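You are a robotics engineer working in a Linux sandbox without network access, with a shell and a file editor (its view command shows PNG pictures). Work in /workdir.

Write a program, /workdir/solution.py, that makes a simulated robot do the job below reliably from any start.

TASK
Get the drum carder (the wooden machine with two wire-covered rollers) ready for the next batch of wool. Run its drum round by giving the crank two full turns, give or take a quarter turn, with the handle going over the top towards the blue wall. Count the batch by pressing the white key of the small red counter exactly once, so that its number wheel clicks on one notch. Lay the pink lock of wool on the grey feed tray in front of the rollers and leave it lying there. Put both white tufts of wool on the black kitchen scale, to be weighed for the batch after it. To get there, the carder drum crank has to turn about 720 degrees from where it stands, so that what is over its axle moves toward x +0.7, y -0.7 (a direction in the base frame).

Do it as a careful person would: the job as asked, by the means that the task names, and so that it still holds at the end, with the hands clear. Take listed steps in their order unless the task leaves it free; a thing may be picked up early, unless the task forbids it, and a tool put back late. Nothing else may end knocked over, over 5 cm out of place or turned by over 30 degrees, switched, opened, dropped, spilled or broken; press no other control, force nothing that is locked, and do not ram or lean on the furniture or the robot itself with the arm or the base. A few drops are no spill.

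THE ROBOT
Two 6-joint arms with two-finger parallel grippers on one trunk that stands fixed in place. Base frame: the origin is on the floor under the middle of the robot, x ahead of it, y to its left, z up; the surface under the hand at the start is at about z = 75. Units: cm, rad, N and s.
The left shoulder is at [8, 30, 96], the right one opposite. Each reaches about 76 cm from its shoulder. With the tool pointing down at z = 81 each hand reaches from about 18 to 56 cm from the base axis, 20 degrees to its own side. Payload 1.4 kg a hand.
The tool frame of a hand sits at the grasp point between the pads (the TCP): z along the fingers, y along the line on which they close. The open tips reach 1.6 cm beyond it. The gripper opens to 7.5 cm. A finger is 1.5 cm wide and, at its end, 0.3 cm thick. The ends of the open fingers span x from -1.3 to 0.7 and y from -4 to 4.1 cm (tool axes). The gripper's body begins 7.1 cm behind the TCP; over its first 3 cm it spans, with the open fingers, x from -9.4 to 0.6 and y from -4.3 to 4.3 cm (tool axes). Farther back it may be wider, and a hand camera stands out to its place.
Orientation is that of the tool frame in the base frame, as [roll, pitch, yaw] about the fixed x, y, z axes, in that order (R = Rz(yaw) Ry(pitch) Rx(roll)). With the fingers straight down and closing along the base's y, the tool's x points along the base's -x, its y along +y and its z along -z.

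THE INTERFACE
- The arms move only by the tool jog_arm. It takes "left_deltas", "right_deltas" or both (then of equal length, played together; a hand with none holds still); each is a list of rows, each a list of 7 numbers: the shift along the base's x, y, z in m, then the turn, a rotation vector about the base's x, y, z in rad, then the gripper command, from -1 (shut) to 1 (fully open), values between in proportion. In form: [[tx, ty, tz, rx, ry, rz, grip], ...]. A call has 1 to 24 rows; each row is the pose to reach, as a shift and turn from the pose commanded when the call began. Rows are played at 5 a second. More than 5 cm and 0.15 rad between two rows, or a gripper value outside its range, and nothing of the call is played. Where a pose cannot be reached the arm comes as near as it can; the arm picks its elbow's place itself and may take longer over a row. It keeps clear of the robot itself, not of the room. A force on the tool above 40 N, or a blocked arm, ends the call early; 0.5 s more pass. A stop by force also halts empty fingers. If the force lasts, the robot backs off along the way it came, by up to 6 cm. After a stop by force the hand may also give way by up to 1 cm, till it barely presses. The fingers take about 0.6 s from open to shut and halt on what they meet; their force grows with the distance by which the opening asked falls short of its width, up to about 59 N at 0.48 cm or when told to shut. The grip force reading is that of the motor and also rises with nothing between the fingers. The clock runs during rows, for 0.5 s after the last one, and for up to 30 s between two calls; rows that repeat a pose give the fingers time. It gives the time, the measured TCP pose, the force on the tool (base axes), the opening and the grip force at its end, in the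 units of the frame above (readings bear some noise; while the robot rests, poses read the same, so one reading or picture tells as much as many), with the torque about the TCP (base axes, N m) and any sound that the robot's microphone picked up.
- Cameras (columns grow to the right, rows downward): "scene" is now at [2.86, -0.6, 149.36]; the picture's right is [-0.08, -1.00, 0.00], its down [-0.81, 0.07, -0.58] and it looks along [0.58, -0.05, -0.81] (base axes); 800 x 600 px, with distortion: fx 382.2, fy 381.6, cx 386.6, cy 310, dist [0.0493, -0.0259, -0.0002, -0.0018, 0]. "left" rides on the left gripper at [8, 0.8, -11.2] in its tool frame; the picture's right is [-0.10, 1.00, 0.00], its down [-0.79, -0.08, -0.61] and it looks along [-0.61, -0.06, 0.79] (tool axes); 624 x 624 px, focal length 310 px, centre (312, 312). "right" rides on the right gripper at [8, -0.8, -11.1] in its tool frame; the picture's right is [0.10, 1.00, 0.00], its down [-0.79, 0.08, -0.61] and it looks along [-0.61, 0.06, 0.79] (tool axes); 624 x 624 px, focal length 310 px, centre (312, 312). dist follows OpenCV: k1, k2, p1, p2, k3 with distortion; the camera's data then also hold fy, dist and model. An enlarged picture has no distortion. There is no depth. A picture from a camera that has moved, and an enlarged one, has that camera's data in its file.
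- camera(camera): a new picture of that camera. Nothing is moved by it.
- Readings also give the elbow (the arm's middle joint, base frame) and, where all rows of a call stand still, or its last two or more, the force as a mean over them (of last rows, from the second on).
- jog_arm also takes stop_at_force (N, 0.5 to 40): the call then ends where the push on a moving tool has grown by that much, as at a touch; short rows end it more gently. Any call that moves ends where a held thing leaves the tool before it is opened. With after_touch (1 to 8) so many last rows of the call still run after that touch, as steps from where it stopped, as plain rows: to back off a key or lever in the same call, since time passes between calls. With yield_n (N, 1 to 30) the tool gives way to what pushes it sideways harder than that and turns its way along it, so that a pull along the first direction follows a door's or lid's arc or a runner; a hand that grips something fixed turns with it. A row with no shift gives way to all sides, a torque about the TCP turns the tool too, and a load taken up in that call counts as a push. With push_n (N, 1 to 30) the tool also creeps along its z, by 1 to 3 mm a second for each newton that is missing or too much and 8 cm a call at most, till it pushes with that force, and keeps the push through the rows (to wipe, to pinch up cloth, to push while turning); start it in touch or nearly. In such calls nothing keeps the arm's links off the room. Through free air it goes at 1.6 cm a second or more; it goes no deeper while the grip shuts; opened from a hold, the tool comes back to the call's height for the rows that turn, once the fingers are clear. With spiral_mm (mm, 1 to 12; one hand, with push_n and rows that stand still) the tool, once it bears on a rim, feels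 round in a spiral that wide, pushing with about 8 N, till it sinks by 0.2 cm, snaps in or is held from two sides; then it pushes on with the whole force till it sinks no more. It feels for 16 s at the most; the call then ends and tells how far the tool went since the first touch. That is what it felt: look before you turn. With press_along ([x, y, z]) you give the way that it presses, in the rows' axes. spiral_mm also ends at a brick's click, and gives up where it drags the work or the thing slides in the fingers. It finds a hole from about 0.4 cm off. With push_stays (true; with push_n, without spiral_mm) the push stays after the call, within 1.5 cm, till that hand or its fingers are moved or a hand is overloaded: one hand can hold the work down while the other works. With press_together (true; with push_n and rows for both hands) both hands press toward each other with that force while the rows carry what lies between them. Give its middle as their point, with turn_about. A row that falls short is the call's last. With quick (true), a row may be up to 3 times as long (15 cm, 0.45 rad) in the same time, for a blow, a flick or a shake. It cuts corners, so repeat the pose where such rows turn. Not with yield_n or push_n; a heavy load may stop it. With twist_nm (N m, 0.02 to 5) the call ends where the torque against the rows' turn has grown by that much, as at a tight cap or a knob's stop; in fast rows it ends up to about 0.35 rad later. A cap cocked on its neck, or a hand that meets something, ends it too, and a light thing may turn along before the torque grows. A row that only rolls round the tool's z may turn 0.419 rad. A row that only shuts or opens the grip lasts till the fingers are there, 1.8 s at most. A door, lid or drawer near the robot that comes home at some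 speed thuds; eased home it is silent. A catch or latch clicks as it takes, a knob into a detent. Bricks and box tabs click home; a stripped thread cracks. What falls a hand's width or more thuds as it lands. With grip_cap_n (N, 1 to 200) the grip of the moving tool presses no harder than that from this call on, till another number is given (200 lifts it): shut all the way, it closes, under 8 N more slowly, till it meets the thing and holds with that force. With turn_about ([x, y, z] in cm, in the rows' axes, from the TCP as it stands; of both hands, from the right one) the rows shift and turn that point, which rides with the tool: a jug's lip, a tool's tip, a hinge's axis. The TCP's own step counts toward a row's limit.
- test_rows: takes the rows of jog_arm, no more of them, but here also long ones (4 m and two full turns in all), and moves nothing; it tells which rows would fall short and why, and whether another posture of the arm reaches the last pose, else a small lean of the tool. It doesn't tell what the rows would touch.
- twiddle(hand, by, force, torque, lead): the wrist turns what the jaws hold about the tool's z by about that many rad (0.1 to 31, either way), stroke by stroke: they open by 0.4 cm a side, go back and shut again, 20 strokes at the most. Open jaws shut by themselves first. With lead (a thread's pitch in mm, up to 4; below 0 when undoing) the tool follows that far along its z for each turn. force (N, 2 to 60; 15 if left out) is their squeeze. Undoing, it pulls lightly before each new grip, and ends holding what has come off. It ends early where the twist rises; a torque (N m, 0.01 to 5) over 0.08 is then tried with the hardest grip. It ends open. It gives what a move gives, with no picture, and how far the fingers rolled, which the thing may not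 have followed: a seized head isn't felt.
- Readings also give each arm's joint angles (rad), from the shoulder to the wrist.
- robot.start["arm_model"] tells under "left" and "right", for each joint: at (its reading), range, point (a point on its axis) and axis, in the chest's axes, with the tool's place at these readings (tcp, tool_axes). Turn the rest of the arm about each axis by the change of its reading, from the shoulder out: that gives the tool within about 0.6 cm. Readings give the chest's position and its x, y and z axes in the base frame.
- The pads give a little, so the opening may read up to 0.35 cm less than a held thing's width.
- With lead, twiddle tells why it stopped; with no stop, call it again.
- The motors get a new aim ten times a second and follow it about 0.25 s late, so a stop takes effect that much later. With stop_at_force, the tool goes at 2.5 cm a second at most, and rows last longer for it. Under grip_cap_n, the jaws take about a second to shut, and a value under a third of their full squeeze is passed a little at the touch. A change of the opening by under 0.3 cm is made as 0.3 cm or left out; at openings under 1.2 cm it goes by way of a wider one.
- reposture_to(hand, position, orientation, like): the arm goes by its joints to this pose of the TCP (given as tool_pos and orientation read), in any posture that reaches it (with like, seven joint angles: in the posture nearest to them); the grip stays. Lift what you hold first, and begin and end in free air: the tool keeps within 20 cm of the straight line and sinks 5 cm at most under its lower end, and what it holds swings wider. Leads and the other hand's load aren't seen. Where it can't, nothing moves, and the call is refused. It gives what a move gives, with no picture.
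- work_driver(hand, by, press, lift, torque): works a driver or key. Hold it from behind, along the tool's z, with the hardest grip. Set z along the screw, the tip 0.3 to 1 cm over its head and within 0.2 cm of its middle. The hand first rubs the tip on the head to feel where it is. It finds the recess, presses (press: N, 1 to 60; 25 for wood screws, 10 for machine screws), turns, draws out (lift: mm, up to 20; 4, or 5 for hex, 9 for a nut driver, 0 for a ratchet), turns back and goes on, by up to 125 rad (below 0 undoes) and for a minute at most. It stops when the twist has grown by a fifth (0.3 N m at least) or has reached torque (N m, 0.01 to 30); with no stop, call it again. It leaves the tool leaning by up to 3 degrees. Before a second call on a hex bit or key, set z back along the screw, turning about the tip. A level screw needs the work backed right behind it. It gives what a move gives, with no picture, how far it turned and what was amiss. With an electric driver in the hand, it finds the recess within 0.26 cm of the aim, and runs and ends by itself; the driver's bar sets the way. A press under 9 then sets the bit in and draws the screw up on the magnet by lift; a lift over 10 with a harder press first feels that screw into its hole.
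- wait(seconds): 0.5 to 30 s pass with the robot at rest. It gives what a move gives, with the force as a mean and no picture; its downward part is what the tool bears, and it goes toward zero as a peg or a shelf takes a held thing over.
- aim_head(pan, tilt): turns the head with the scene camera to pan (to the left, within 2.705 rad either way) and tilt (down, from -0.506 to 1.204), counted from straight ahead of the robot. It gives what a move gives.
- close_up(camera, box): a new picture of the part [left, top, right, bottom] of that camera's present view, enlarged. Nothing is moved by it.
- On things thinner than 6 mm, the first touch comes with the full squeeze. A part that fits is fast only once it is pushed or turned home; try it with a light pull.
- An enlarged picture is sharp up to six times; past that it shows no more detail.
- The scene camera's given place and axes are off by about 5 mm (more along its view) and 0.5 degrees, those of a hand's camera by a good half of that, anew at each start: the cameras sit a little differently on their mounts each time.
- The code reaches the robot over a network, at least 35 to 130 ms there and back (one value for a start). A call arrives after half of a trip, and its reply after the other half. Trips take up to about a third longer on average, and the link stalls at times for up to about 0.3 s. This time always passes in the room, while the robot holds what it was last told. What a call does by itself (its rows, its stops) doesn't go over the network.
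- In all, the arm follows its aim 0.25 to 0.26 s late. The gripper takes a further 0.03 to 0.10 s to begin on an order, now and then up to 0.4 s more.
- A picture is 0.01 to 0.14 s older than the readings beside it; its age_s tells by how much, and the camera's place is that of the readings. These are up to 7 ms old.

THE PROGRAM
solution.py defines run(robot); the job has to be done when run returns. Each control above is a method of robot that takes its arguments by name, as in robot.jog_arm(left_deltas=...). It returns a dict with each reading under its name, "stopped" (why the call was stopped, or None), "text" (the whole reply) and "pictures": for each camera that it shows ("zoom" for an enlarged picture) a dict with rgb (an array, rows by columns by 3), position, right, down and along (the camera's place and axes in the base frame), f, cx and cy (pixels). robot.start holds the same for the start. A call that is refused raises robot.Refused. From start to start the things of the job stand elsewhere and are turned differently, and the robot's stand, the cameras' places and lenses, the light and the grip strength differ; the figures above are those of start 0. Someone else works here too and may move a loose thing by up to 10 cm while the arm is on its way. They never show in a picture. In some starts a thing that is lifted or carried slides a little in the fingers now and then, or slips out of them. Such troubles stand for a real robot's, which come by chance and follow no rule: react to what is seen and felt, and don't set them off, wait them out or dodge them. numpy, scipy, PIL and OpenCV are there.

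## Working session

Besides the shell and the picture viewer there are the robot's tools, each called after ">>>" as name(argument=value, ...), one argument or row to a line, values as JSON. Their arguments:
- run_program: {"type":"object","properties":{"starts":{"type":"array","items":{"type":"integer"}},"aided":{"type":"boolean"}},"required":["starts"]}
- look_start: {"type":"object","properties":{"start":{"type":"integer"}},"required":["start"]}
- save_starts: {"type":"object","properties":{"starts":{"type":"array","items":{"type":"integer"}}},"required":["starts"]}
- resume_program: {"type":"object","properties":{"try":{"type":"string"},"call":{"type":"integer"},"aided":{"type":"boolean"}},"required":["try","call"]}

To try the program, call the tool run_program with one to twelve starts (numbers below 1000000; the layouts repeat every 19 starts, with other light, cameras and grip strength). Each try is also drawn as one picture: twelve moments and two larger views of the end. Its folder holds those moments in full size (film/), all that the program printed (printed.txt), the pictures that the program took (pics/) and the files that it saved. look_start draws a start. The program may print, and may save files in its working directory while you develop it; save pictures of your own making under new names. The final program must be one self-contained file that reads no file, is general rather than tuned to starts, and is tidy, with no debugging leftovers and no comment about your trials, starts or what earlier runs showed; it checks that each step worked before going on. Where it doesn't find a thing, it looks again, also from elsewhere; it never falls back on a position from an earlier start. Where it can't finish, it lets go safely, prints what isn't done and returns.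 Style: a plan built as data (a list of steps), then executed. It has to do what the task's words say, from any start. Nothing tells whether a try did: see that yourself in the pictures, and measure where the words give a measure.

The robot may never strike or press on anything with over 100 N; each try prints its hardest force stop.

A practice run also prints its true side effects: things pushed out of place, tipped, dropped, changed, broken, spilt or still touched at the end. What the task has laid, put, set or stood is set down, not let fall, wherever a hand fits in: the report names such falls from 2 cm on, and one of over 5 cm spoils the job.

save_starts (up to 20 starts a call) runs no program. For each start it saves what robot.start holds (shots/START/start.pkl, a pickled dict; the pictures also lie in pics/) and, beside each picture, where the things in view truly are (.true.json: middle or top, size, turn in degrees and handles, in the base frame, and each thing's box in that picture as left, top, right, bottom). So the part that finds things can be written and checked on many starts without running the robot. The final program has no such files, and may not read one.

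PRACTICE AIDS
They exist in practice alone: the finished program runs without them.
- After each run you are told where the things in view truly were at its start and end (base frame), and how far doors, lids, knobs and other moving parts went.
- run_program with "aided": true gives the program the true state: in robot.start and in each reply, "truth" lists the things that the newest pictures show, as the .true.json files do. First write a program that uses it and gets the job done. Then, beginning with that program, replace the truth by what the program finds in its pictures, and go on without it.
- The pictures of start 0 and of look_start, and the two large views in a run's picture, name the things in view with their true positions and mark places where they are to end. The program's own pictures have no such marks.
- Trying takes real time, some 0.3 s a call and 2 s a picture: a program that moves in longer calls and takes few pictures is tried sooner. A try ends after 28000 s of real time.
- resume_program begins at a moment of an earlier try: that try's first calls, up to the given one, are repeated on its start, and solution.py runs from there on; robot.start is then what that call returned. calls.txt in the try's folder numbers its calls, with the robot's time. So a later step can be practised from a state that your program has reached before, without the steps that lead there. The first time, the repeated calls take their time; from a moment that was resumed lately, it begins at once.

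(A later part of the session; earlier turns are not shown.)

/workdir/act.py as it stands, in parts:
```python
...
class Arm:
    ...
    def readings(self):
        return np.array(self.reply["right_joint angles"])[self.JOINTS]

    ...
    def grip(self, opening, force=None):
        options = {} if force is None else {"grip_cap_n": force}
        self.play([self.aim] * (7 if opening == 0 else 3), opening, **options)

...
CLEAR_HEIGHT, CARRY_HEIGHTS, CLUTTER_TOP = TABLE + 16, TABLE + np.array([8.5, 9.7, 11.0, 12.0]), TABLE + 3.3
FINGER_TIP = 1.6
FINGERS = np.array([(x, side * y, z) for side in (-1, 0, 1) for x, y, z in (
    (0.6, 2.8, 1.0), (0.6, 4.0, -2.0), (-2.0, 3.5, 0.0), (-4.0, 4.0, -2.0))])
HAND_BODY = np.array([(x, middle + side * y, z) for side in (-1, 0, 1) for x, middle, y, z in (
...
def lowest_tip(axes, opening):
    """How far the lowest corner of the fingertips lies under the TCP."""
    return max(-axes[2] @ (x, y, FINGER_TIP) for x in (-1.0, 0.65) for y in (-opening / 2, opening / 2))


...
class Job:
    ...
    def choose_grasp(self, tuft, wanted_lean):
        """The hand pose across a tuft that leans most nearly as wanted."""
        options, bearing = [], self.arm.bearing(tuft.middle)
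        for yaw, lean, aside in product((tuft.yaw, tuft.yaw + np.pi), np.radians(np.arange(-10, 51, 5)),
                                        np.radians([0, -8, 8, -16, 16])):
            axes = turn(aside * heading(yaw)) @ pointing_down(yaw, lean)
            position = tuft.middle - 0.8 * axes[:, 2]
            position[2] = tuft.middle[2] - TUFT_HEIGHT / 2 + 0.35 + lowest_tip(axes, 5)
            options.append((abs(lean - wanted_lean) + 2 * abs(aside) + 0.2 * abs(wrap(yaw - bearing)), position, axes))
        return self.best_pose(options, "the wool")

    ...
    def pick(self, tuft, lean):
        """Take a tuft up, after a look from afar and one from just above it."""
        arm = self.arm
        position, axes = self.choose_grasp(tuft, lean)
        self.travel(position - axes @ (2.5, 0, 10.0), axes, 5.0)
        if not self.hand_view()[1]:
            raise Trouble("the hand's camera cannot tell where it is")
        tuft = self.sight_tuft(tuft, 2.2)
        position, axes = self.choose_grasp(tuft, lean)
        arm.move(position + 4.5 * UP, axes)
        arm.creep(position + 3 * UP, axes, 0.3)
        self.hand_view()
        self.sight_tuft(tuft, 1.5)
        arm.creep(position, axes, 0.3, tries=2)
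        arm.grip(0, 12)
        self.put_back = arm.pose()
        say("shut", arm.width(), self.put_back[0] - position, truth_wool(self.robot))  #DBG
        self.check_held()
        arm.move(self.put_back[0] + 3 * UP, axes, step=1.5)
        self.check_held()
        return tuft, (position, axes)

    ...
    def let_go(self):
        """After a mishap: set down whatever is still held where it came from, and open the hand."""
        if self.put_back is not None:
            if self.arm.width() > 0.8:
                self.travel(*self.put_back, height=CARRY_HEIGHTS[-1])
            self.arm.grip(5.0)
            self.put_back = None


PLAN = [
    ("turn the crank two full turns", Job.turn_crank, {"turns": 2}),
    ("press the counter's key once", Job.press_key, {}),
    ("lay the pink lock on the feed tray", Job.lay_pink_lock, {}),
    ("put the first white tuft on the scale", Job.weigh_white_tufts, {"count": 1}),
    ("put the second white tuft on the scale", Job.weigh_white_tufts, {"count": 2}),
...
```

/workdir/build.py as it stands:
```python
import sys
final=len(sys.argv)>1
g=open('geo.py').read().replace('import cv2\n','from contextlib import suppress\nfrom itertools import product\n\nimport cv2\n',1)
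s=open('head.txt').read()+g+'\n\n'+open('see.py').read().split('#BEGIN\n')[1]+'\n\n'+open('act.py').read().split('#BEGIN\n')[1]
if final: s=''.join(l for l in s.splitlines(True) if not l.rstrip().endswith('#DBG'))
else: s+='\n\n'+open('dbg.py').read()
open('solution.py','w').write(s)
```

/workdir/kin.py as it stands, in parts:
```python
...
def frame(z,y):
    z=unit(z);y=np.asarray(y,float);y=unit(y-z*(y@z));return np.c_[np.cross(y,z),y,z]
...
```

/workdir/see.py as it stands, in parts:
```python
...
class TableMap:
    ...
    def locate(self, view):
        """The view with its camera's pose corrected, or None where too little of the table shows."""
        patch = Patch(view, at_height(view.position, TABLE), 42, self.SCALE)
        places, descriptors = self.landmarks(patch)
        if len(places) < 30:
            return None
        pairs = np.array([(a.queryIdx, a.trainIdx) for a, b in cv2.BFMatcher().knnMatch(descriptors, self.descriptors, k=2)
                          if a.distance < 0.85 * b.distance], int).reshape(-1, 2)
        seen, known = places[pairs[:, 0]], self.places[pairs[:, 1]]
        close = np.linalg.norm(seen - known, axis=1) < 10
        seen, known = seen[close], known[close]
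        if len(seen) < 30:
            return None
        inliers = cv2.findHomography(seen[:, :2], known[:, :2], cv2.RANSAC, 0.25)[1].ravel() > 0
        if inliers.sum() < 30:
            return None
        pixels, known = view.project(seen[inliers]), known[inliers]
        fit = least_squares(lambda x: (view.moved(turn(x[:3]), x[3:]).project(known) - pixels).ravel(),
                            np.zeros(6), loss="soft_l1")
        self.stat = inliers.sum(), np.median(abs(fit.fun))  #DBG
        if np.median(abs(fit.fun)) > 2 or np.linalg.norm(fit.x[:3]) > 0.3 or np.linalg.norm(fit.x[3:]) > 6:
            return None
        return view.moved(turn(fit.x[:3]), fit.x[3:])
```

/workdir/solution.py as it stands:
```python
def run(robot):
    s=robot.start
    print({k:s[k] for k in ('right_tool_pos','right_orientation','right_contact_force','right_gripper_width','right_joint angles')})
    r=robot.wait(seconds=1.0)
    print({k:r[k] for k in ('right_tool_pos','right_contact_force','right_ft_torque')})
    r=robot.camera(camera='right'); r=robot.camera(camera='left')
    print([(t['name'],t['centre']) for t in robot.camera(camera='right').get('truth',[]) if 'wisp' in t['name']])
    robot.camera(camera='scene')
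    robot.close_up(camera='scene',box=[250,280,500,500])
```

View /workdir/o.png

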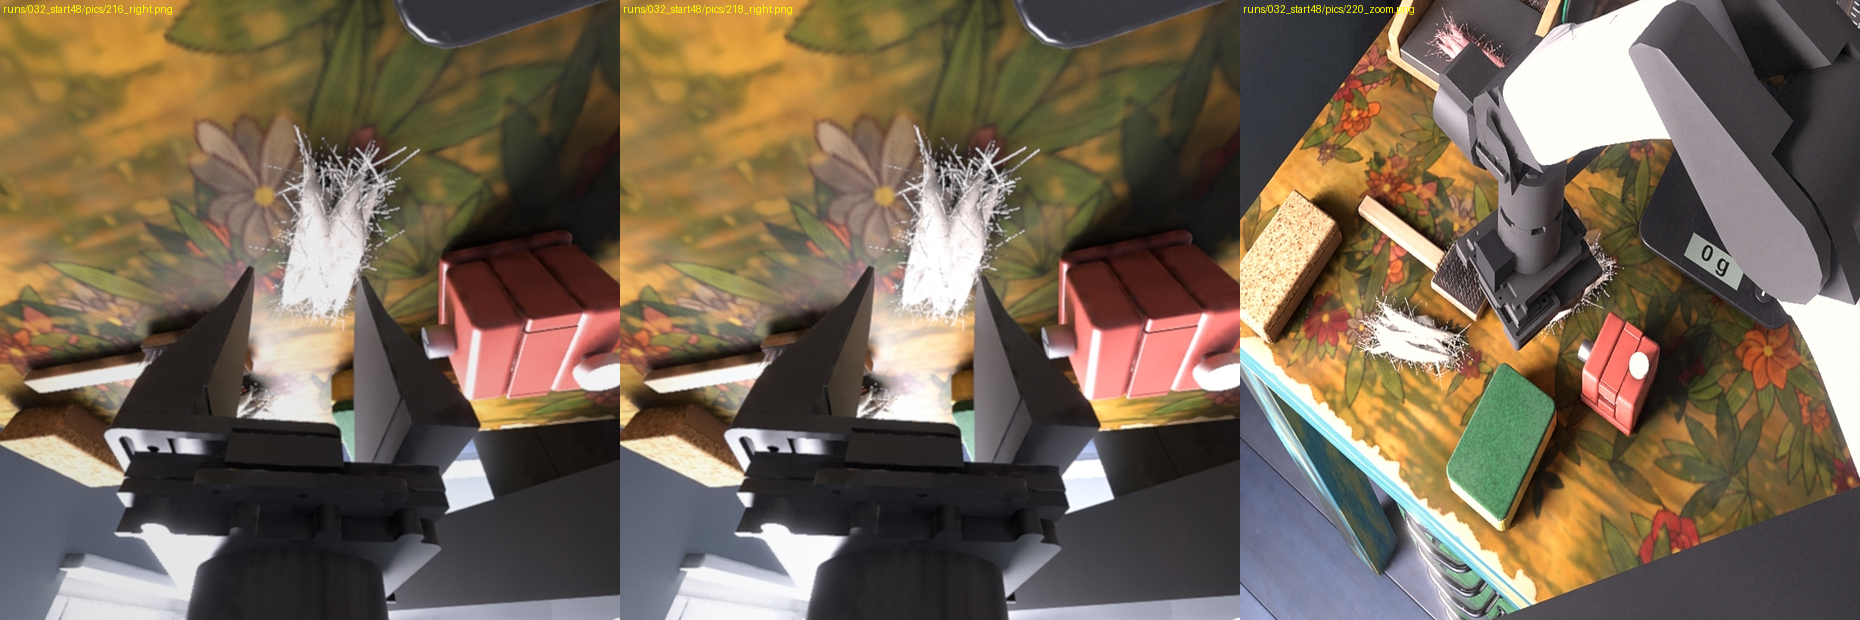

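```bash
cd /workdir; python - <<'E'
def sub(f,a,b):
    s=open(f).read(); assert s.count(a)==1,(f,a,s.count(a)); open(f,'w').write(s.replace(a,b))
sub('act.py','FINGER_TIP = 1.6\n','FINGER_TIP, WOOL_OPENING = 1.6, 5.5\n')
sub('act.py','(0.6, 2.8, 1.0), (0.6, 4.0, -2.0), (-2.0, 3.5, 0.0), (-4.0, 4.0, -2.0))])','(0.6, 3.0, 1.0), (0.6, 4.2, -2.0), (-2.0, 3.7, 0.0), (-4.0, 4.2, -2.0))])')
sub('act.py','lowest_tip(axes, 5)','lowest_tip(axes, WOOL_OPENING)')
sub('act.py','(2.5, 0, 10.0), axes, 5.0)','(2.5, 0, 10.0), axes, WOOL_OPENING)')
sub('act.py','self.arm.grip(5.0)','self.arm.grip(WOOL_OPENING)')
open('head.txt','w').write('''"""Gets a drum carder ready for the next batch of wool, with the right arm.

The head camera finds the carder, the counter, the scale and the wool. Before each fine move the hand's
camera is matched against the table's pattern, which corrects the arm's soft readings. PLAN, at the end,
lists the steps; each checks its own result and is tried again, after a new look, if it has not worked.

Lengths are in cm and angles in rad, in the base frame.
"""
''')
E
python build.py final; python -c "import solution"; python -m pyflakes solution.py 2>&1 | head; awk 'length>120{print FNR": "length}' solution.py; grep -n "say(\|keep(\|DBG\|truth\|fault" solution.py; wc solution.py; python - <<'E'
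import ast,re
s=open('/workdir/solution.py').read(); t=ast.parse(s)
names=set()
for n in ast.walk(t):
    if isinstance(n,(ast.FunctionDef,ast.ClassDef)): names.add(n.name)
    if isinstance(n,ast.Name) and isinstance(n.ctx,ast.Store): names.add(n.id)
    if isinstance(n,ast.Attribute) and isinstance(n.ctx,ast.Store): names.add(n.attr)
print([n for n in names if len(re.findall(r'\b'+n+r'\b',s))<2])
E
grep -n "least=\|before=\|tolerance=\|tries=" solution.py
```

```text
python3.13: No module named pyflakes
388: 123
856:            only_pink = tuft.pinkness > 0.18 > max((other.pinkness for other in found), default=0)
 1056  6088 51475 solution.py
['run']
221:def find_key(view, middle=BENCH_MIDDLE, half=BENCH_HALF, least=0.03):
246:def find_scale(view, before=None, least=0.1):
324:def find_carder(view, least=0.3):
353:def find_handle(view, carder, least=0.21):
527:    def creep(self, position, axes, tolerance=0.25, step=1.0, tries=5):
606:        self.arm.creep(self.point(self.angle, self.best_depth(self.angle)), self.axes, 0.35, tries=3)
932:        arm.creep(position, axes, 0.3, tries=2)
961:        arm.creep(position, axes, 0.4, tries=2)
```

```bash
cd /workdir; python - <<'E'
def sub(f,a,b):
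    s=open(f).read(); assert s.count(a)==1,(f,a,s.count(a)); open(f,'w').write(s.replace(a,b))
sub('see.py','''        pairs = np.array([(a.queryIdx, a.trainIdx) for a, b in cv2.BFMatcher().knnMatch(descriptors, self.descriptors, k=2)
                          if a.distance < 0.85 * b.distance], int).reshape(-1, 2)
''','''        matches = cv2.BFMatcher().knnMatch(descriptors, self.descriptors, k=2)
        pairs = np.array([(a.queryIdx, a.trainIdx) for a, b in matches if a.distance < 0.85 * b.distance], int)
        pairs = pairs.reshape(-1, 2)
''')
E
python build.py final; python -c "import solution"; awk 'length>120{print FNR": "length}' solution.py; sed -n 1,20p solution.py; tail -45 solution.py; md5sum solution.py
```

```text
"""Gets a drum carder ready for the next batch of wool, with the right arm.

The head camera finds the carder, the counter, the scale and the wool. Before each fine move the hand's
camera is matched against the table's pattern, which corrects the arm's soft readings. PLAN, at the end,
lists the steps; each checks its own result and is tried again, after a new look, if it has not worked.

Lengths are in cm and angles in rad, in the base frame.
"""
from contextlib import suppress
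from itertools import product

import cv2
import numpy as np
from scipy.optimize import least_squares, minimize
from scipy.spatial.transform import Rotation

TABLE = 75.0
UP = np.array([0.0, 0.0, 1.0])


            if len(self.white_tufts()[0]) < count:
                raise Trouble("a white tuft does not lie on the scale")

    def see_to_wool(self):
        self.lay_pink_lock()
        self.weigh_white_tufts(2)
        self.travel(*PARK)

    def let_go(self):
        """After a mishap: set down whatever is still held where it came from, and open the hand."""
        if self.put_back is not None:
            if self.arm.width() > 0.8:
                self.travel(*self.put_back, height=CARRY_HEIGHTS[-1])
            self.arm.grip(WOOL_OPENING)
            self.put_back = None


PLAN = [
    ("turn the crank two full turns", Job.turn_crank, {"turns": 2}),
    ("press the counter's key once", Job.press_key, {}),
    ("lay the pink lock on the feed tray", Job.lay_pink_lock, {}),
    ("put the first white tuft on the scale", Job.weigh_white_tufts, {"count": 1}),
    ("put the second white tuft on the scale", Job.weigh_white_tufts, {"count": 2}),
    ("see that all the wool still lies in its place, with the hand clear", Job.see_to_wool, {}),
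]
ATTEMPTS = 8


def run(robot):
    job = Job(robot)
    for index, (name, action, arguments) in enumerate(PLAN):
        for _ in range(ATTEMPTS):
            try:
                job.let_go()
                action(job, **arguments)
                break
            except (Trouble, robot.Refused) as trouble:
                print(f"{name}: {trouble}")
        else:
            print("Not done: " + "; ".join(step[0] for step in PLAN[index:]))
            with suppress(Trouble, robot.Refused):
                job.let_go()
                job.travel(*PARK)
            return
    print("All steps are done.")
c04cfaf04d029a032168e8db3e8bd5c8  solution.py
```

>>> run_program(
  starts=[1013,2027,3041,4055,5069,6083,7097,8111,9125,10139,11153,12167],
)

```text
start 1013: the program ran to its end; ended at 368 s after 260 calls; force stops 0; side effects: none; picture: runs/033_start1013/film.png
truly, at the start (base frame, cm): carder drum crank middle [79.5, -20.2, 85.8], turned to 0.0 degrees (shut 0.0, open 360.0); counter key middle [29.8, -15.4, 80.7], slid to -0.0 (shut 0.0, open 0.5); lock of wool middle [36.4, 10.3, 76.0], turned -135.0 degrees; feed tray of the carder top [63.8, -4.4, 78.0], turned -135.0 degrees; lock of wool middle [40.3, 6.4, 76.0], turned -135.0 degrees; kitchen scale pan top [45.1, -33.8, 76.8], turned -135.0 degrees; wisp of wool middle [39.5, -9.2, 76.1], turned -9.0 degrees; number wheel middle [31.1, -13.6, 77.7], turned to -0.0 degrees (shut 0.0, open 360.0); row counter middle [31.1, -14.1, 77.5], turned -135.0 degrees; kitchen scale tare button middle [33.9, -30.3, 76.9], slid to -0.0 (shut 0.0, open 0.2); sponge middle [29.0, -2.1, 76.6]; sanding block middle [48.8, 17.7, 76.5], turned -45.0 degrees; kitchen scale middle [43.8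, -32.5, 75.9], turned -135.0 degrees; index card middle [23.7, -42.1, 75.0], turned -135.0 degrees; wire drum brush middle [47.0, 3.2, 76.1], turned -135.0 degrees; ink pad middle [34.6, -51.6, 75.8], turned -135.0 degrees
truly, at the end (base frame, cm): carder drum crank middle [79.5, -20.2, 85.8], turned to 717.6 degrees (shut 0.0, open 360.0); counter key middle [29.8, -15.4, 80.7], slid to -0.0 (shut 0.0, open 0.5); lock of wool middle [63.8, -4.7, 79.0], turned -139.0 degrees; feed tray of the carder top [63.8, -4.4, 78.0], turned -135.0 degrees; lock of wool middle [42.3, -32.0, 77.8], turned -135.0 degrees; kitchen scale pan top [45.1, -33.8, 76.8], turned -135.0 degrees; wisp of wool middle [47.3, -35.9, 77.9], turned 45.0 degrees; cone of yarn middle [21.6, -56.2, 80.9], turned -135.0 degrees; index card middle [23.7, -42.1, 75.0], turned -135.0 degrees; ink pad middle [34.6, -51.6, 75.8], turned -135.0 degrees; rubber stamp middle [30.4, -64.3, 78.9], turned -135.0 degrees; kitchen scale tare button middle [33.9, -30.3, 76.9], slid to -0.0 (shut 0.0, open 0.2); weaving comb middle [19.1, -67.2, 75.5], turned -135.0 degrees; measuring jug middle [45.3, -62.2, 82.2], turned -115.0 degrees; sanding block middle [48.8, 17.7, 76.5], turned -45.0 degrees; kitchen scale middle [43.8, -32.5, 75.9], turned -135.0 degrees
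truly, parts that move: carder drum crank turns from 0 (shut) to 360 (open) degrees: 0 at the start, 0 to 718.3 on the way, 717.6 at the end; counter key slides from 0 (shut) to 5 (open) mm: -0 at the start, -0 to 5 on the way, -0 at the end; number wheel turns from 0 (shut) to 360 (open) degrees: -0 at the start, -0 to 35.7 on the way, 35.7 at the end; kitchen scale tare button slides from 0 (shut) to 2 (open) mm: -0 at the start, -0 to -0 on the way, -0 at the end; winder crank turns from 0 (shut) to 360 (open) degrees: 0 at the start, 0 to 0 on the way, 0 at the end; mister trigger turns from 0 (shut) to 20 (open) degrees: -0 at the start, -0 to -0 on the way, -0 at the end; carder feed roller turns from 0 (shut) to 360 (open) degrees: 0 at the start, 0 to 143.7 on the way, 143.5 at the end; top notions cabinet drawer slides from 0 (shut) to 315 (open) mm: 0 at the start, 0 to 0 on the way, 0 at the end
put the second white tuft on the scale: the wool is not where it was
All steps are done.

start 2027: the program ran to its end; ended at 364 s after 256 calls; force stops 0; side effects: none; picture: runs/033_start2027/film.png
truly, at the start (base frame, cm): carder drum crank middle [79.5, -20.2, 85.8], turned to 0.0 degrees (shut 0.0, open 360.0); counter key middle [29.8, -15.4, 80.7], slid to -0.0 (shut 0.0, open 0.5); lock of wool middle [36.4, 10.3, 76.0], turned -135.0 degrees; feed tray of the carder top [63.8, -4.4, 78.0], turned -135.0 degrees; lock of wool middle [40.3, 6.4, 76.0], turned -135.0 degrees; kitchen scale pan top [45.1, -33.8, 76.8], turned -135.0 degrees; wisp of wool middle [38.6, -8.1, 76.1], turned -69.0 degrees; kitchen scale tare button middle [33.9, -30.3, 76.9], slid to -0.0 (shut 0.0, open 0.2); row counter middle [31.1, -14.1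, 77.5], turned -135.0 degrees; number wheel middle [31.1, -13.6, 77.7], turned to -0.0 degrees (shut 0.0, open 360.0); index card middle [23.7, -42.1, 75.0], turned -135.0 degrees; kitchen scale middle [43.8, -32.5, 75.9], turned -135.0 degrees; sanding block middle [48.8, 17.7, 76.5], turned -45.0 degrees; ink pad middle [34.6, -51.6, 75.8], turned -135.0 degrees; cone of yarn middle [21.6, -56.2, 80.9], turned -135.0 degrees; sponge middle [29.0, -2.1, 76.6]
truly, at the end (base frame, cm): carder drum crank middle [79.5, -20.2, 85.8], turned to 715.5 degrees (shut 0.0, open 360.0); counter key middle [29.8, -15.4, 80.7], slid to -0.0 (shut 0.0, open 0.5); lock of wool middle [63.0, -5.1, 79.0], turned -142.0 degrees; feed tray of the carder top [63.8, -4.4, 78.0], turned -135.0 degrees; lock of wool middle [42.6, -31.6, 77.8], turned -136.0 degrees; kitchen scale pan top [45.1, -33.8, 76.8], turned -135.0 degrees; wisp of wool middle [46.7, -36.6, 77.9], turned -134.0 degrees; cone of yarn middle [21.6, -56.2, 80.9], turned -135.0 degrees; index card middle [23.7, -42.1, 75.0], turned -135.0 degrees; ink pad middle [34.6, -51.6, 75.8], turned -135.0 degrees; rubber stamp middle [30.4, -64.3, 78.9], turned -135.0 degrees; kitchen scale tare button middle [33.9, -30.3, 76.9], slid to -0.0 (shut 0.0, open 0.2); weaving comb middle [19.1, -67.2, 75.5], turned -135.0 degrees; measuring jug middle [45.3, -62.2, 82.2], turned -115.0 degrees; kitchen scale middle [43.8, -32.5, 75.9], turned -135.0 degrees; sanding block middle [48.8, 17.7, 76.5], turned -45.0 degrees
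truly, parts that move: carder drum crank turns from 0 (shut) to 360 (open) degrees: 0 at the start, 0 to 715.5 on the way, 715.5 at the end; counter key slides from 0 (shut) to 5 (open) mm: -0 at the start, -0 to 5 on the way, -0 at the end; kitchen scale tare button slides from 0 (shut) to 2 (open) mm: -0 at the start, -0 to -0 on the way, -0 at the end; number wheel turns from 0 (shut) to 360 (open) degrees: -0 at the start, -0 to 35.7 on the way, 35.7 at the end; mister trigger turns from 0 (shut) to 20 (open) degrees: -0 at the start, -0 to -0 on the way, -0 at the end; carder feed roller turns from 0 (shut) to 360 (open) degrees: 0 at the start, 0 to 143.1 on the way, 143.1 at the end; top notions cabinet drawer slides from 0 (shut) to 315 (open) mm: 0 at the start, 0 to 0 on the way, 0 at the end; second notions cabinet drawer slides from 0 (shut) to 315 (open) mm: 0 at the start, 0 to 0 on the way, 0 at the end
All steps are done.

start 3041: the program ran to its end; ended at 389 s after 275 calls; force stops 0; side effects: none; picture: runs/033_start3041/film.png
truly, at the start (base frame, cm): carder drum crank middle [79.5, -20.2, 85.8], turned to 0.0 degrees (shut 0.0, open 360.0); counter key middle [29.8, -15.4, 80.7], slid to -0.0 (shut 0.0, open 0.5); lock of wool middle [36.4, 10.3, 76.0], turned -135.0 degrees; feed tray of the carder top [63.8, -4.4, 78.0], turned -135.0 degrees; lock of wool middle [40.3, 6.4, 76.0], turned -135.0 degrees; kitchen scale pan top [45.1, -33.8, 76.8], turned -135.0 degrees; wisp of wool middle [38.7, -9.7, 76.1], turned 144.0 degrees; kitchen scale tare button middle [33.9, -30.3, 76.9], slid to -0.0 (shut 0.0, open 0.2); number wheel middle [31.1, -13.6, 77.7], turned to -0.0 degrees (shut 0.0, open 360.0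); row counter middle [31.1, -14.1, 77.5], turned -135.0 degrees; index card middle [23.7, -42.1, 75.0], turned -135.0 degrees; kitchen scale middle [43.8, -32.5, 75.9], turned -135.0 degrees; sanding block middle [48.8, 17.7, 76.5], turned -45.0 degrees; ink pad middle [34.6, -51.6, 75.8], turned -135.0 degrees; cone of yarn middle [21.6, -56.2, 80.9], turned -135.0 degrees; sponge middle [29.0, -2.1, 76.6]
truly, at the end (base frame, cm): carder drum crank middle [79.5, -20.2, 85.8], turned to 715.6 degrees (shut 0.0, open 360.0); counter key middle [29.8, -15.4, 80.7], slid to -0.0 (shut 0.0, open 0.5); lock of wool middle [63.7, -4.9, 79.0], turned -140.0 degrees; feed tray of the carder top [63.8, -4.4, 78.0], turned -135.0 degrees; lock of wool middle [42.1, -32.0, 77.8], turned -136.0 degrees; kitchen scale pan top [45.1, -33.8, 76.8], turned -135.0 degrees; wisp of wool middle [47.2, -35.6, 77.9], turned -137.0 degrees; cone of yarn middle [21.6, -56.2, 80.9], turned -135.0 degrees; index card middle [23.7, -42.1, 75.0], turned -135.0 degrees; ink pad middle [34.6, -51.6, 75.8], turned -135.0 degrees; rubber stamp middle [30.4, -64.3, 78.9], turned -135.0 degrees; kitchen scale tare button middle [33.9, -30.3, 76.9], slid to -0.0 (shut 0.0, open 0.2); weaving comb middle [19.1, -67.2, 75.5], turned -135.0 degrees; measuring jug middle [45.3, -62.2, 82.2], turned -115.0 degrees; kitchen scale middle [43.8, -32.5, 75.9], turned -135.0 degrees; sanding block middle [48.8, 17.7, 76.5], turned -45.0 degrees
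truly, parts that move: carder drum crank turns from 0 (shut) to 360 (open) degrees: 0 at the start, 0 to 715.9 on the way, 715.6 at the end; counter key slides from 0 (shut) to 5 (open) mm: -0 at the start, -0 to 4.8 on the way, -0 at the end; kitchen scale tare button slides from 0 (shut) to 2 (open) mm: -0 at the start, -0 to -0 on the way, -0 at the end; number wheel turns from 0 (shut) to 360 (open) degrees: -0 at the start, -0 to 35.7 on the way, 35.7 at the end; winder crank turns from 0 (shut) to 360 (open) degrees: 0 at the start, 0 to 0 on the way, 0 at the end; mister trigger turns from 0 (shut) to 20 (open) degrees: -0 at the start, -0 to -0 on the way, -0 at the end; carder feed roller turns from 0 (shut) to 360 (open) degrees: 0 at the start, 0 to 143.2 on the way, 143.1 at the end; top notions cabinet drawer slides from 0 (shut) to 315 (open) mm: 0 at the start, 0 to 0 on the way, 0 at the end
put the second white tuft on the scale: the wool is not where it was
All steps are done.

start 4055: the program ran to its end; ended at 331 s after 247 calls; force stops 0; side effects: none; picture: runs/033_start4055/film.png
truly, at the start (base frame, cm): carder drum crank middle [79.5, -20.2, 85.8], turned to 0.0 degrees (shut 0.0, open 360.0); counter key middle [29.8, -15.4, 80.7], slid to -0.0 (shut 0.0, open 0.5); lock of wool middle [36.4, 10.3, 76.0], turned -135.0 degrees; feed tray of the carder top [63.8, -4.4, 78.0], turned -135.0 degrees; lock of wool middle [41.3, 6.4, 76.0], turned 29.0 degrees; kitchen scale pan top [45.1, -33.8, 76.8], turned -135.0 degrees; wisp of wool middle [38.8, -8.8, 76.1], turned 26.0 degrees; kitchen scale tare button middle [33.9, -30.3, 76.9], slid to -0.0 (shut 0.0, open 0.2); number wheel middle [31.1, -13.6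, 77.7], turned to -0.0 degrees (shut 0.0, open 360.0); row counter middle [31.1, -14.1, 77.5], turned -135.0 degrees; kitchen scale middle [43.8, -32.5, 75.9], turned -135.0 degrees; index card middle [23.7, -42.1, 75.0], turned -135.0 degrees; sanding block middle [48.8, 17.7, 76.5], turned -45.0 degrees; sponge middle [29.0, -2.1, 76.6]; ink pad middle [34.6, -51.6, 75.8], turned -135.0 degrees; cone of yarn middle [21.6, -56.2, 80.9], turned -135.0 degrees
truly, at the end (base frame, cm): carder drum crank middle [79.5, -20.2, 85.8], turned to 712.5 degrees (shut 0.0, open 360.0); counter key middle [29.8, -15.4, 80.7], slid to -0.0 (shut 0.0, open 0.5); lock of wool middle [62.9, -5.4, 79.0], turned -142.0 degrees; feed tray of the carder top [63.8, -4.4, 78.0], turned -135.0 degrees; lock of wool middle [41.7, -31.6, 77.8], turned 44.0 degrees; kitchen scale pan top [45.1, -33.8, 76.8], turned -135.0 degrees; wisp of wool middle [45.9, -37.0, 77.9], turned 46.0 degrees; cone of yarn middle [21.6, -56.2, 80.9], turned -135.0 degrees; ink pad middle [34.6, -51.6, 75.8], turned -135.0 degrees; index card middle [23.7, -42.1, 75.0], turned -135.0 degrees; rubber stamp middle [30.4, -64.3, 78.9], turned -135.0 degrees; measuring jug middle [45.3, -62.2, 82.2], turned -115.0 degrees; kitchen scale tare button middle [33.9, -30.3, 76.9], slid to -0.0 (shut 0.0, open 0.2); weaving comb middle [19.1, -67.2, 75.5], turned -135.0 degrees; kitchen scale middle [43.8, -32.5, 75.9], turned -135.0 degrees; water beaker middle [36.8, -73.5, 79.7], turned -135.0 degrees
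truly, parts that move: carder drum crank turns from 0 (shut) to 360 (open) degrees: 0 at the start, -0.1 to 713.1 on the way, 712.5 at the end; counter key slides from 0 (shut) to 5 (open) mm: -0 at the start, -0 to 5 on the way, -0 at the end; kitchen scale tare button slides from 0 (shut) to 2 (open) mm: -0 at the start, -0 to -0 on the way, -0 at the end; number wheel turns from 0 (shut) to 360 (open) degrees: -0 at the start, -0 to 35.7 on the way, 35.7 at the end; winder crank turns from 0 (shut) to 360 (open) degrees: 0 at the start, 0 to 0 on the way, 0 at the end; mister trigger turns from 0 (shut) to 20 (open) degrees: -0 at the start, -0 to -0 on the way, -0 at the end; carder feed roller turns from 0 (shut) to 360 (open) degrees: 0 at the start, 0 to 142.6 on the way, 142.5 at the end; top notions cabinet drawer slides from 0 (shut) to 315 (open) mm: 0 at the start, 0 to 0 on the way, 0 at the end
All steps are done.

start 5069: the program ran to its end; ended at 396 s after 298 calls; force stops 0; side effects: none; picture: runs/033_start5069/film.png
truly, at the start (base frame, cm): carder drum crank middle [79.5, -20.2, 85.8], turned to 0.0 degrees (shut 0.0, open 360.0); counter key middle [29.8, -15.4, 80.7], slid to -0.0 (shut 0.0, open 0.5); lock of wool middle [36.4, 10.3, 76.0], turned -135.0 degrees; feed tray of the carder top [63.8, -4.4, 78.0], turned -135.0 degrees; lock of wool middle [42.9, 8.6, 76.0], turned 52.0 degrees; kitchen scale pan top [45.1, -33.8, 76.8], turned -135.0 degrees; wisp of wool middle [40.8, -10.8, 76.1], turned 119.0 degrees; number wheel middle [31.1, -13.6, 77.7], turned to -0.0 degrees (shut 0.0, open 360.0); row counter middle [31.1, -14.1, 77.5], turned -135.0 degrees; kitchen scale tare button middle [33.9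, -30.3, 76.9], slid to -0.0 (shut 0.0, open 0.2); sponge middle [29.0, -2.1, 76.6]; kitchen scale middle [43.8, -32.5, 75.9], turned -135.0 degrees; sanding block middle [48.8, 17.7, 76.5], turned -45.0 degrees; index card middle [23.7, -42.1, 75.0], turned -135.0 degrees; wire drum brush middle [47.0, 3.2, 76.1], turned -135.0 degrees; ink pad middle [34.6, -51.6, 75.8], turned -135.0 degrees
truly, at the end (base frame, cm): carder drum crank middle [79.5, -20.2, 85.8], turned to 717.2 degrees (shut 0.0, open 360.0); counter key middle [29.8, -15.4, 80.7], slid to -0.0 (shut 0.0, open 0.5); lock of wool middle [62.3, -5.6, 79.0], turned -140.0 degrees; feed tray of the carder top [63.8, -4.4, 78.0], turned -135.0 degrees; lock of wool middle [41.3, -31.6, 77.8], turned 45.0 degrees; kitchen scale pan top [45.1, -33.8, 76.8], turned -135.0 degrees; wisp of wool middle [46.8, -35.9, 77.9], turned 45.0 degrees; cone of yarn middle [21.6, -56.2, 80.9], turned -135.0 degrees; index card middle [23.7, -42.1, 75.0], turned -135.0 degrees; ink pad middle [34.6, -51.6, 75.8], turned -135.0 degrees; rubber stamp middle [30.4, -64.3, 78.9], turned -135.0 degrees; kitchen scale tare button middle [33.9, -30.3, 76.9], slid to -0.0 (shut 0.0, open 0.2); measuring jug middle [45.3, -62.2, 82.2], turned -115.0 degrees; weaving comb middle [19.1, -67.2, 75.5], turned -135.0 degrees; kitchen scale middle [43.8, -32.5, 75.9], turned -135.0 degrees; sanding block middle [48.8, 17.7, 76.5], turned -45.0 degrees
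truly, parts that move: carder drum crank turns from 0 (shut) to 360 (open) degrees: 0 at the start, -0.1 to 717.2 on the way, 717.2 at the end; counter key slides from 0 (shut) to 5 (open) mm: -0 at the start, -0 to 5 on the way, -0 at the end; number wheel turns from 0 (shut) to 360 (open) degrees: -0 at the start, -0 to 35.7 on the way, 35.7 at the end; kitchen scale tare button slides from 0 (shut) to 2 (open) mm: -0 at the start, -0 to -0 on the way, -0 at the end; winder crank turns from 0 (shut) to 360 (open) degrees: 0 at the start, 0 to 0 on the way, 0 at the end; mister trigger turns from 0 (shut) to 20 (open) degrees: -0 at the start, -0 to -0 on the way, -0 at the end; carder feed roller turns from 0 (shut) to 360 (open) degrees: 0 at the start, 0 to 143.4 on the way, 143.4 at the end; top notions cabinet drawer slides from 0 (shut) to 315 (open) mm: 0 at the start, 0 to 0 on the way, 0 at the end
lay the pink lock on the feed tray: the wool is not where it was
put the first white tuft on the scale: the wool is not where it was
All steps are done.

start 6083: the program ran to its end; ended at 361 s after 273 calls; force stops 0; side effects: none; picture: runs/033_start6083/film.png
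truly, at the start (base frame, cm): carder drum crank middle [79.5, -20.2, 85.8], turned to 0.0 degrees (shut 0.0, open 360.0); counter key middle [29.8, -15.4, 80.7], slid to -0.0 (shut 0.0, open 0.5); lock of wool middle [36.6, 11.0, 76.0], turned 35.0 degrees; feed tray of the carder top [63.8, -4.4, 78.0], turned -135.0 degrees; lock of wool middle [43.3, 7.8, 76.0], turned -137.0 degrees; kitchen scale pan top [45.1, -33.8, 76.8], turned -135.0 degrees; wisp of wool middle [39.3, -9.1, 76.1], turned 42.0 degrees; number wheel middle [31.1, -13.6, 77.7], turned to -0.0 degrees (shut 0.0, open 360.0); row counter middle [31.1, -14.1, 77.5], turned -135.0 degrees; kitchen scale tare button middle [33.9, -30.3, 76.9], slid to -0.0 (shut 0.0, open 0.2); sponge middle [29.0, -2.1, 76.6]; kitchen scale middle [43.8, -32.5, 75.9], turned -135.0 degrees; sanding block middle [48.8, 17.7, 76.5], turned -45.0 degrees; index card middle [23.7, -42.1, 75.0], turned -135.0 degrees; wire drum brush middle [47.0, 3.2, 76.1], turned -135.0 degrees; ink pad middle [34.6, -51.6, 75.8], turned -135.0 degrees
truly, at the end (base frame, cm): carder drum crank middle [79.5, -20.2, 85.8], turned to 715.1 degrees (shut 0.0, open 360.0); counter key middle [29.8, -15.4, 80.7], slid to -0.0 (shut 0.0, open 0.5); lock of wool middle [63.0, -5.7, 79.0], turned 45.0 degrees; feed tray of the carder top [63.8, -4.4, 78.0], turned -135.0 degrees; lock of wool middle [41.3, -31.7, 77.8], turned -134.0 degrees; kitchen scale pan top [45.1, -33.8, 76.8], turned -135.0 degrees; wisp of wool middle [46.3, -35.7, 77.9], turned 46.0 degrees; cone of yarn middle [21.6, -56.2, 80.9], turned -135.0 degrees; index card middle [23.7, -42.1, 75.0], turned -135.0 degrees; ink pad middle [34.6, -51.6, 75.8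], turned -135.0 degrees; rubber stamp middle [30.4, -64.3, 78.9], turned -135.0 degrees; kitchen scale tare button middle [33.9, -30.3, 76.9], slid to -0.0 (shut 0.0, open 0.2); measuring jug middle [45.3, -62.2, 82.2], turned -115.0 degrees; weaving comb middle [19.1, -67.2, 75.5], turned -135.0 degrees; kitchen scale middle [43.8, -32.5, 75.9], turned -135.0 degrees; sanding block middle [48.8, 17.7, 76.5], turned -45.0 degrees
truly, parts that move: carder drum crank turns from 0 (shut) to 360 (open) degrees: 0 at the start, 0 to 715.8 on the way, 715.1 at the end; counter key slides from 0 (shut) to 5 (open) mm: -0 at the start, -0 to 5 on the way, -0 at the end; number wheel turns from 0 (shut) to 360 (open) degrees: -0 at the start, -0 to 35.7 on the way, 35.7 at the end; kitchen scale tare button slides from 0 (shut) to 2 (open) mm: -0 at the start, -0 to -0 on the way, -0 at the end; mister trigger turns from 0 (shut) to 20 (open) degrees: -0 at the start, -0 to -0 on the way, -0 at the end; carder feed roller turns from 0 (shut) to 360 (open) degrees: 0 at the start, 0 to 143.2 on the way, 143 at the end; top notions cabinet drawer slides from 0 (shut) to 315 (open) mm: 0 at the start, 0 to 0 on the way, 0 at the end; second notions cabinet drawer slides from 0 (shut) to 315 (open) mm: 0 at the start, 0 to 0 on the way, 0 at the end
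put the second white tuft on the scale: the wool is not where it was
All steps are done.

start 7097: the program ran to its end; ended at 339 s after 243 calls; force stops 0; side effects: none; picture: runs/033_start7097/film.png
truly, at the start (base frame, cm): carder drum crank middle [79.5, -20.2, 85.8], turned to 0.0 degrees (shut 0.0, open 360.0); counter key middle [29.8, -15.4, 80.7], slid to -0.0 (shut 0.0, open 0.5); lock of wool middle [36.4, 10.3, 76.0], turned -135.0 degrees; feed tray of the carder top [63.8, -4.4, 78.0], turned -135.0 degrees; lock of wool middle [39.4, 5.3, 76.0], turned -122.0 degrees; kitchen scale pan top [45.1, -33.8, 76.8], turned -135.0 degrees; wisp of wool middle [40.1, -11.7, 76.1], turned -71.0 degrees; kitchen scale tare button middle [33.9, -30.3, 76.9], slid to -0.0 (shut 0.0, open 0.2); number wheel middle [31.1, -13.6, 77.7], turned to -0.0 degrees (shut 0.0, open 360.0); row counter middle [31.1, -14.1, 77.5], turned -135.0 degrees; kitchen scale middle [43.8, -32.5, 75.9], turned -135.0 degrees; index card middle [23.7, -42.1, 75.0], turned -135.0 degrees; sanding block middle [48.8, 17.7, 76.5], turned -45.0 degrees; sponge middle [29.0, -2.1, 76.6]; ink pad middle [34.6, -51.6, 75.8], turned -135.0 degrees; cone of yarn middle [21.6, -56.2, 80.9], turned -135.0 degrees
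truly, at the end (base frame, cm): carder drum crank middle [79.5, -20.2, 85.8], turned to 713.8 degrees (shut 0.0, open 360.0); counter key middle [29.8, -15.4, 80.7], slid to -0.0 (shut 0.0, open 0.5); lock of wool middle [63.6, -5.0, 79.0], turned -140.0 degrees; feed tray of the carder top [63.8, -4.4, 78.0], turned -135.0 degrees; lock of wool middle [42.6, -31.4, 77.8], turned -136.0 degrees; kitchen scale pan top [45.1, -33.8, 76.8], turned -135.0 degrees; wisp of wool middle [47.1, -35.9, 77.9], turned -136.0 degrees; cone of yarn middle [21.6, -56.2, 80.9], turned -135.0 degrees; ink pad middle [34.6, -51.6, 75.8], turned -135.0 degrees; index card middle [23.7, -42.1, 75.0], turned -135.0 degrees; rubber stamp middle [30.4, -64.3, 78.9], turned -135.0 degrees; measuring jug middle [45.3, -62.2, 82.2], turned -115.0 degrees; kitchen scale tare button middle [33.9, -30.3, 76.9], slid to -0.0 (shut 0.0, open 0.2); weaving comb middle [19.1, -67.2, 75.5], turned -135.0 degrees; kitchen scale middle [43.8, -32.5, 75.9], turned -135.0 degrees; water beaker middle [36.8, -73.5, 79.7], turned -135.0 degrees
truly, parts that move: carder drum crank turns from 0 (shut) to 360 (open) degrees: 0 at the start, 0 to 714.4 on the way, 713.8 at the end; counter key slides from 0 (shut) to 5 (open) mm: -0 at the start, -0 to 5 on the way, -0 at the end; kitchen scale tare button slides from 0 (shut) to 2 (open) mm: -0 at the start, -0 to -0 on the way, -0 at the end; number wheel turns from 0 (shut) to 360 (open) degrees: -0 at the start, -0 to 35.8 on the way, 35.8 at the end; mister trigger turns from 0 (shut) to 20 (open) degrees: -0 at the start, -0 to -0 on the way, -0 at the end; carder feed roller turns from 0 (shut) to 360 (open) degrees: 0 at the start, 0 to 142.9 on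 the way, 142.8 at the end; top notions cabinet drawer slides from 0 (shut) to 315 (open) mm: 0 at the start, 0 to 0 on the way, 0 at the end; second notions cabinet drawer slides from 0 (shut) to 315 (open) mm: 0 at the start, 0 to 0 on the way, 0 at the end
put the first white tuft on the scale: stopped in row 14 (right hand): the arm was blocked; the commanded pose is now the measured one
put the first white tuft on the scale: stopped in row 3 (right hand): the arm was blocked; the commanded pose is now the measured one
All steps are done.

start 8111: the program ran to its end; ended at 387 s after 301 calls; force stops 0; side effects: none; picture: runs/033_start8111/film.png
truly, at the start (base frame, cm): carder drum crank middle [79.5, -20.2, 85.8], turned to 0.0 degrees (shut 0.0, open 360.0); counter key middle [29.8, -15.4, 80.7], slid to -0.0 (shut 0.0, open 0.5); lock of wool middle [34.3, 10.4, 76.0], turned 48.0 degrees; feed tray of the carder top [63.8, -4.4, 78.0], turned -135.0 degrees; lock of wool middle [40.3, 6.4, 76.0], turned -135.0 degrees; kitchen scale pan top [45.1, -33.8, 76.8], turned -135.0 degrees; wisp of wool middle [36.6, -7.7, 76.1], turned 24.0 degrees; number wheel middle [31.1, -13.6, 77.7], turned to -0.0 degrees (shut 0.0, open 360.0); row counter middle [31.1, -14.1, 77.5], turned -135.0 degrees; kitchen scale tare button middle [33.9, -30.3, 76.9], slid to -0.0 (shut 0.0, open 0.2); sponge middle [29.0, -2.1, 76.6]; kitchen scale middle [43.8, -32.5, 75.9], turned -135.0 degrees; sanding block middle [48.8, 17.7, 76.5], turned -45.0 degrees; index card middle [23.7, -42.1, 75.0], turned -135.0 degrees; wire drum brush middle [47.0, 3.2, 76.1], turned -135.0 degrees; ink pad middle [34.6, -51.6, 75.8], turned -135.0 degrees
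truly, at the end (base frame, cm): carder drum crank middle [79.5, -20.2, 85.8], turned to 717.3 degrees (shut 0.0, open 360.0); counter key middle [29.6, -15.5, 80.7], slid to -0.0 (shut 0.0, open 0.5); lock of wool middle [63.3, -5.2, 79.0], turned 46.0 degrees; feed tray of the carder top [63.8, -4.4, 78.0], turned -135.0 degrees; lock of wool middle [41.8, -31.7, 77.8], turned -135.0 degrees; kitchen scale pan top [45.1, -33.8, 76.8], turned -135.0 degrees; wisp of wool middle [47.0, -35.9, 77.9], turned 46.0 degrees; cone of yarn middle [21.6, -56.2, 80.9], turned -135.0 degrees; index card middle [23.7, -42.1, 75.0], turned -135.0 degrees; ink pad middle [34.6, -51.6, 75.8], turned -135.0 degrees; rubber stamp middle [30.4, -64.3, 78.9], turned -135.0 degrees; kitchen scale tare button middle [33.9, -30.3, 76.9], slid to -0.0 (shut 0.0, open 0.2); measuring jug middle [45.3, -62.2, 82.2], turned -115.0 degrees; weaving comb middle [19.1, -67.2, 75.5], turned -135.0 degrees; kitchen scale middle [43.8, -32.5, 75.9], turned -135.0 degrees; sanding block middle [48.8, 17.7, 76.5], turned -45.0 degrees
truly, parts that move: carder drum crank turns from 0 (shut) to 360 (open) degrees: 0 at the start, 0 to 717.3 on the way, 717.3 at the end; counter key slides from 0 (shut) to 5 (open) mm: -0 at the start, -0 to 5 on the way, -0 at the end; number wheel turns from 0 (shut) to 360 (open) degrees: -0 at the start, -0 to 35.8 on the way, 35.8 at the end; kitchen scale tare button slides from 0 (shut) to 2 (open) mm: -0 at the start, -0 to -0 on the way, -0 at the end; mister trigger turns from 0 (shut) to 20 (open) degrees: -0 at the start, -0 to -0 on the way, -0 at the end; carder feed roller turns from 0 (shut) to 360 (open) degrees: 0 at the start, 0 to 143.5 on the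 way, 143.5 at the end; top notions cabinet drawer slides from 0 (shut) to 315 (open) mm: 0 at the start, 0 to 0 on the way, 0 at the end; second notions cabinet drawer slides from 0 (shut) to 315 (open) mm: 0 at the start, 0 to 0 on the way, 0 at the end
press the counter's key once: the counter did not click
press the counter's key once: the counter did not click
All steps are done.

start 9125: the program ran to its end; ended at 325 s after 243 calls; force stops 0; side effects: none; picture: runs/033_start9125/film.png
truly, at the start (base frame, cm): carder drum crank middle [79.5, -20.2, 85.8], turned to 0.0 degrees (shut 0.0, open 360.0); counter key middle [29.8, -15.4, 80.7], slid to -0.0 (shut 0.0, open 0.5); lock of wool middle [35.1, 10.7, 76.0], turned -123.0 degrees; feed tray of the carder top [63.8, -4.4, 78.0], turned -135.0 degrees; lock of wool middle [40.3, 6.4, 76.0], turned -135.0 degrees; kitchen scale pan top [45.1, -33.8, 76.8], turned -135.0 degrees; wisp of wool middle [39.0, -9.7, 76.1], turned 84.0 degrees; number wheel middle [31.1, -13.6, 77.7], turned to -0.0 degrees (shut 0.0, open 360.0); row counter middle [31.1, -14.1, 77.5], turned -135.0 degrees; kitchen scale tare button middle [33.9, -30.3, 76.9], slid to -0.0 (shut 0.0, open 0.2); sponge middle [29.0, -2.1, 76.6]; kitchen scale middle [43.8, -32.5, 75.9], turned -135.0 degrees; sanding block middle [48.8, 17.7, 76.5], turned -45.0 degrees; index card middle [23.7, -42.1, 75.0], turned -135.0 degrees; wire drum brush middle [47.0, 3.2, 76.1], turned -135.0 degrees; ink pad middle [34.6, -51.6, 75.8], turned -135.0 degrees
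truly, at the end (base frame, cm): carder drum crank middle [79.5, -20.2, 85.8], turned to 716.7 degrees (shut 0.0, open 360.0); counter key middle [29.8, -15.4, 80.7], slid to -0.0 (shut 0.0, open 0.5); lock of wool middle [62.6, -5.3, 79.0], turned -134.0 degrees; feed tray of the carder top [63.8, -4.4, 78.0], turned -135.0 degrees; lock of wool middle [41.5, -30.5, 77.8], turned -135.0 degrees; kitchen scale pan top [45.1, -33.8, 76.8], turned -135.0 degrees; wisp of wool middle [46.3, -35.6, 77.9], turned 45.0 degrees; cone of yarn middle [21.6, -56.2, 80.9], turned -135.0 degrees; index card middle [23.7, -42.1, 75.0], turned -135.0 degrees; ink pad middle [34.6, -51.6, 75.8], turned -135.0 degrees; kitchen scale tare button middle [33.9, -30.3, 76.9], slid to -0.0 (shut 0.0, open 0.2); rubber stamp middle [30.4, -64.3, 78.9], turned -135.0 degrees; measuring jug middle [45.3, -62.2, 82.2], turned -115.0 degrees; weaving comb middle [19.1, -67.2, 75.5], turned -135.0 degrees; kitchen scale middle [43.8, -32.5, 75.9], turned -135.0 degrees; sanding block middle [48.8, 17.7, 76.5], turned -45.0 degrees
truly, parts that move: carder drum crank turns from 0 (shut) to 360 (open) degrees: 0 at the start, -0.2 to 717.1 on the way, 716.7 at the end; counter key slides from 0 (shut) to 5 (open) mm: -0 at the start, -0 to 5 on the way, -0 at the end; number wheel turns from 0 (shut) to 360 (open) degrees: -0 at the start, -0 to 35.7 on the way, 35.7 at the end; kitchen scale tare button slides from 0 (shut) to 2 (open) mm: -0 at the start, -0 to -0 on the way, -0 at the end; winder crank turns from 0 (shut) to 360 (open) degrees: 0 at the start, 0 to 0 on the way, 0 at the end; mister trigger turns from 0 (shut) to 20 (open) degrees: -0 at the start, -0 to -0 on the way, -0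 at the end; carder feed roller turns from 0 (shut) to 360 (open) degrees: 0 at the start, 0 to 143.4 on the way, 143.3 at the end; top notions cabinet drawer slides from 0 (shut) to 315 (open) mm: 0 at the start, 0 to 0 on the way, 0 at the end
All steps are done.

start 10139: the program ran to its end; ended at 330 s after 240 calls; force stops 0; side effects: none; picture: runs/033_start10139/film.png
truly, at the start (base frame, cm): carder drum crank middle [75.9, -30.8, 85.8], turned to 0.0 degrees (shut 0.0, open 360.0); counter key middle [26.3, -26.0, 80.7], slid to -0.0 (shut 0.0, open 0.5); lock of wool middle [32.7, -1.6, 76.0], turned -140.0 degrees; feed tray of the carder top [60.2, -15.0, 78.0], turned -135.0 degrees; lock of wool middle [39.2, -2.8, 76.0], turned 41.0 degrees; kitchen scale pan top [41.6, -44.4, 76.8], turned -135.0 degrees; wisp of wool middle [38.3, -20.0, 76.1], turned 138.0 degrees; kitchen scale tare button middle [30.3, -40.9, 76.9], slid to -0.0 (shut 0.0, open 0.2); number wheel middle [27.6, -24.2, 77.7], turned to -0.0 degrees (shut 0.0, open 360.0); row counter middle [27.6, -24.7, 77.5], turned -135.0 degrees; kitchen scale middle [40.3, -43.1, 75.9], turned -135.0 degrees; index card middle [20.2, -52.7, 75.0], turned -135.0 degrees; sponge middle [25.5, -12.7, 76.6]; ink pad middle [31.1, -62.2, 75.8], turned -135.0 degrees; sanding block middle [45.3, 7.1, 76.5], turned -45.0 degrees; cone of yarn middle [18.0, -66.8, 80.9], turned -135.0 degrees
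truly, at the end (base frame, cm): carder drum crank middle [75.9, -30.8, 85.8], turned to 718.6 degrees (shut 0.0, open 360.0); counter key middle [26.3, -26.0, 80.7], slid to -0.0 (shut 0.0, open 0.5); lock of wool middle [59.5, -16.3, 79.0], turned -136.0 degrees; feed tray of the carder top [60.2, -15.0, 78.0], turned -135.0 degrees; lock of wool middle [38.0, -42.3, 77.8], turned 46.0 degrees; kitchen scale pan top [41.6, -44.4, 76.8], turned -135.0 degrees; wisp of wool middle [42.8, -46.9, 77.9], turned 47.0 degrees; kitchen scale tare button middle [30.3, -40.9, 76.9], slid to -0.0 (shut 0.0, open 0.2); index card middle [20.2, -52.7, 75.0], turned -135.0 degrees; ink pad middle [31.1, -62.2, 75.8], turned -135.0 degrees; kitchen scale middle [40.3, -43.1, 75.9], turned -135.0 degrees; cone of yarn middle [18.0, -66.8, 80.9], turned -135.0 degrees; row counter middle [27.6, -24.7, 77.5], turned -135.0 degrees; number wheel middle [27.6, -24.2, 77.7], turned to 35.7 degrees (shut 0.0, open 360.0); measuring jug middle [41.7, -72.8, 82.2], turned -115.0 degrees; rubber stamp middle [26.9, -75.0, 78.9], turned -135.0 degrees
truly, parts that move: carder drum crank turns from 0 (shut) to 360 (open) degrees: 0 at the start, 0 to 719 on the way, 718.6 at the end; counter key slides from 0 (shut) to 5 (open) mm: -0 at the start, -0 to 5 on the way, -0 at the end; kitchen scale tare button slides from 0 (shut) to 2 (open) mm: -0 at the start, -0 to -0 on the way, -0 at the end; number wheel turns from 0 (shut) to 360 (open) degrees: -0 at the start, -0 to 35.7 on the way, 35.7 at the end; mister trigger turns from 0 (shut) to 20 (open) degrees: -0 at the start, -0 to -0 on the way, -0 at the end; carder feed roller turns from 0 (shut) to 360 (open) degrees: 0 at the start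, 0 to 143.8 on the way, 143.7 at the end; top notions cabinet drawer slides from 0 (shut) to 315 (open) mm: 0 at the start, 0 to 0 on the way, 0 at the end; second notions cabinet drawer slides from 0 (shut) to 315 (open) mm: 0 at the start, 0 to 0 on the way, 0 at the end
All steps are done.

start 11153: the program ran to its end; ended at 355 s after 245 calls; force stops 0; side effects: none; picture: runs/033_start11153/film.png
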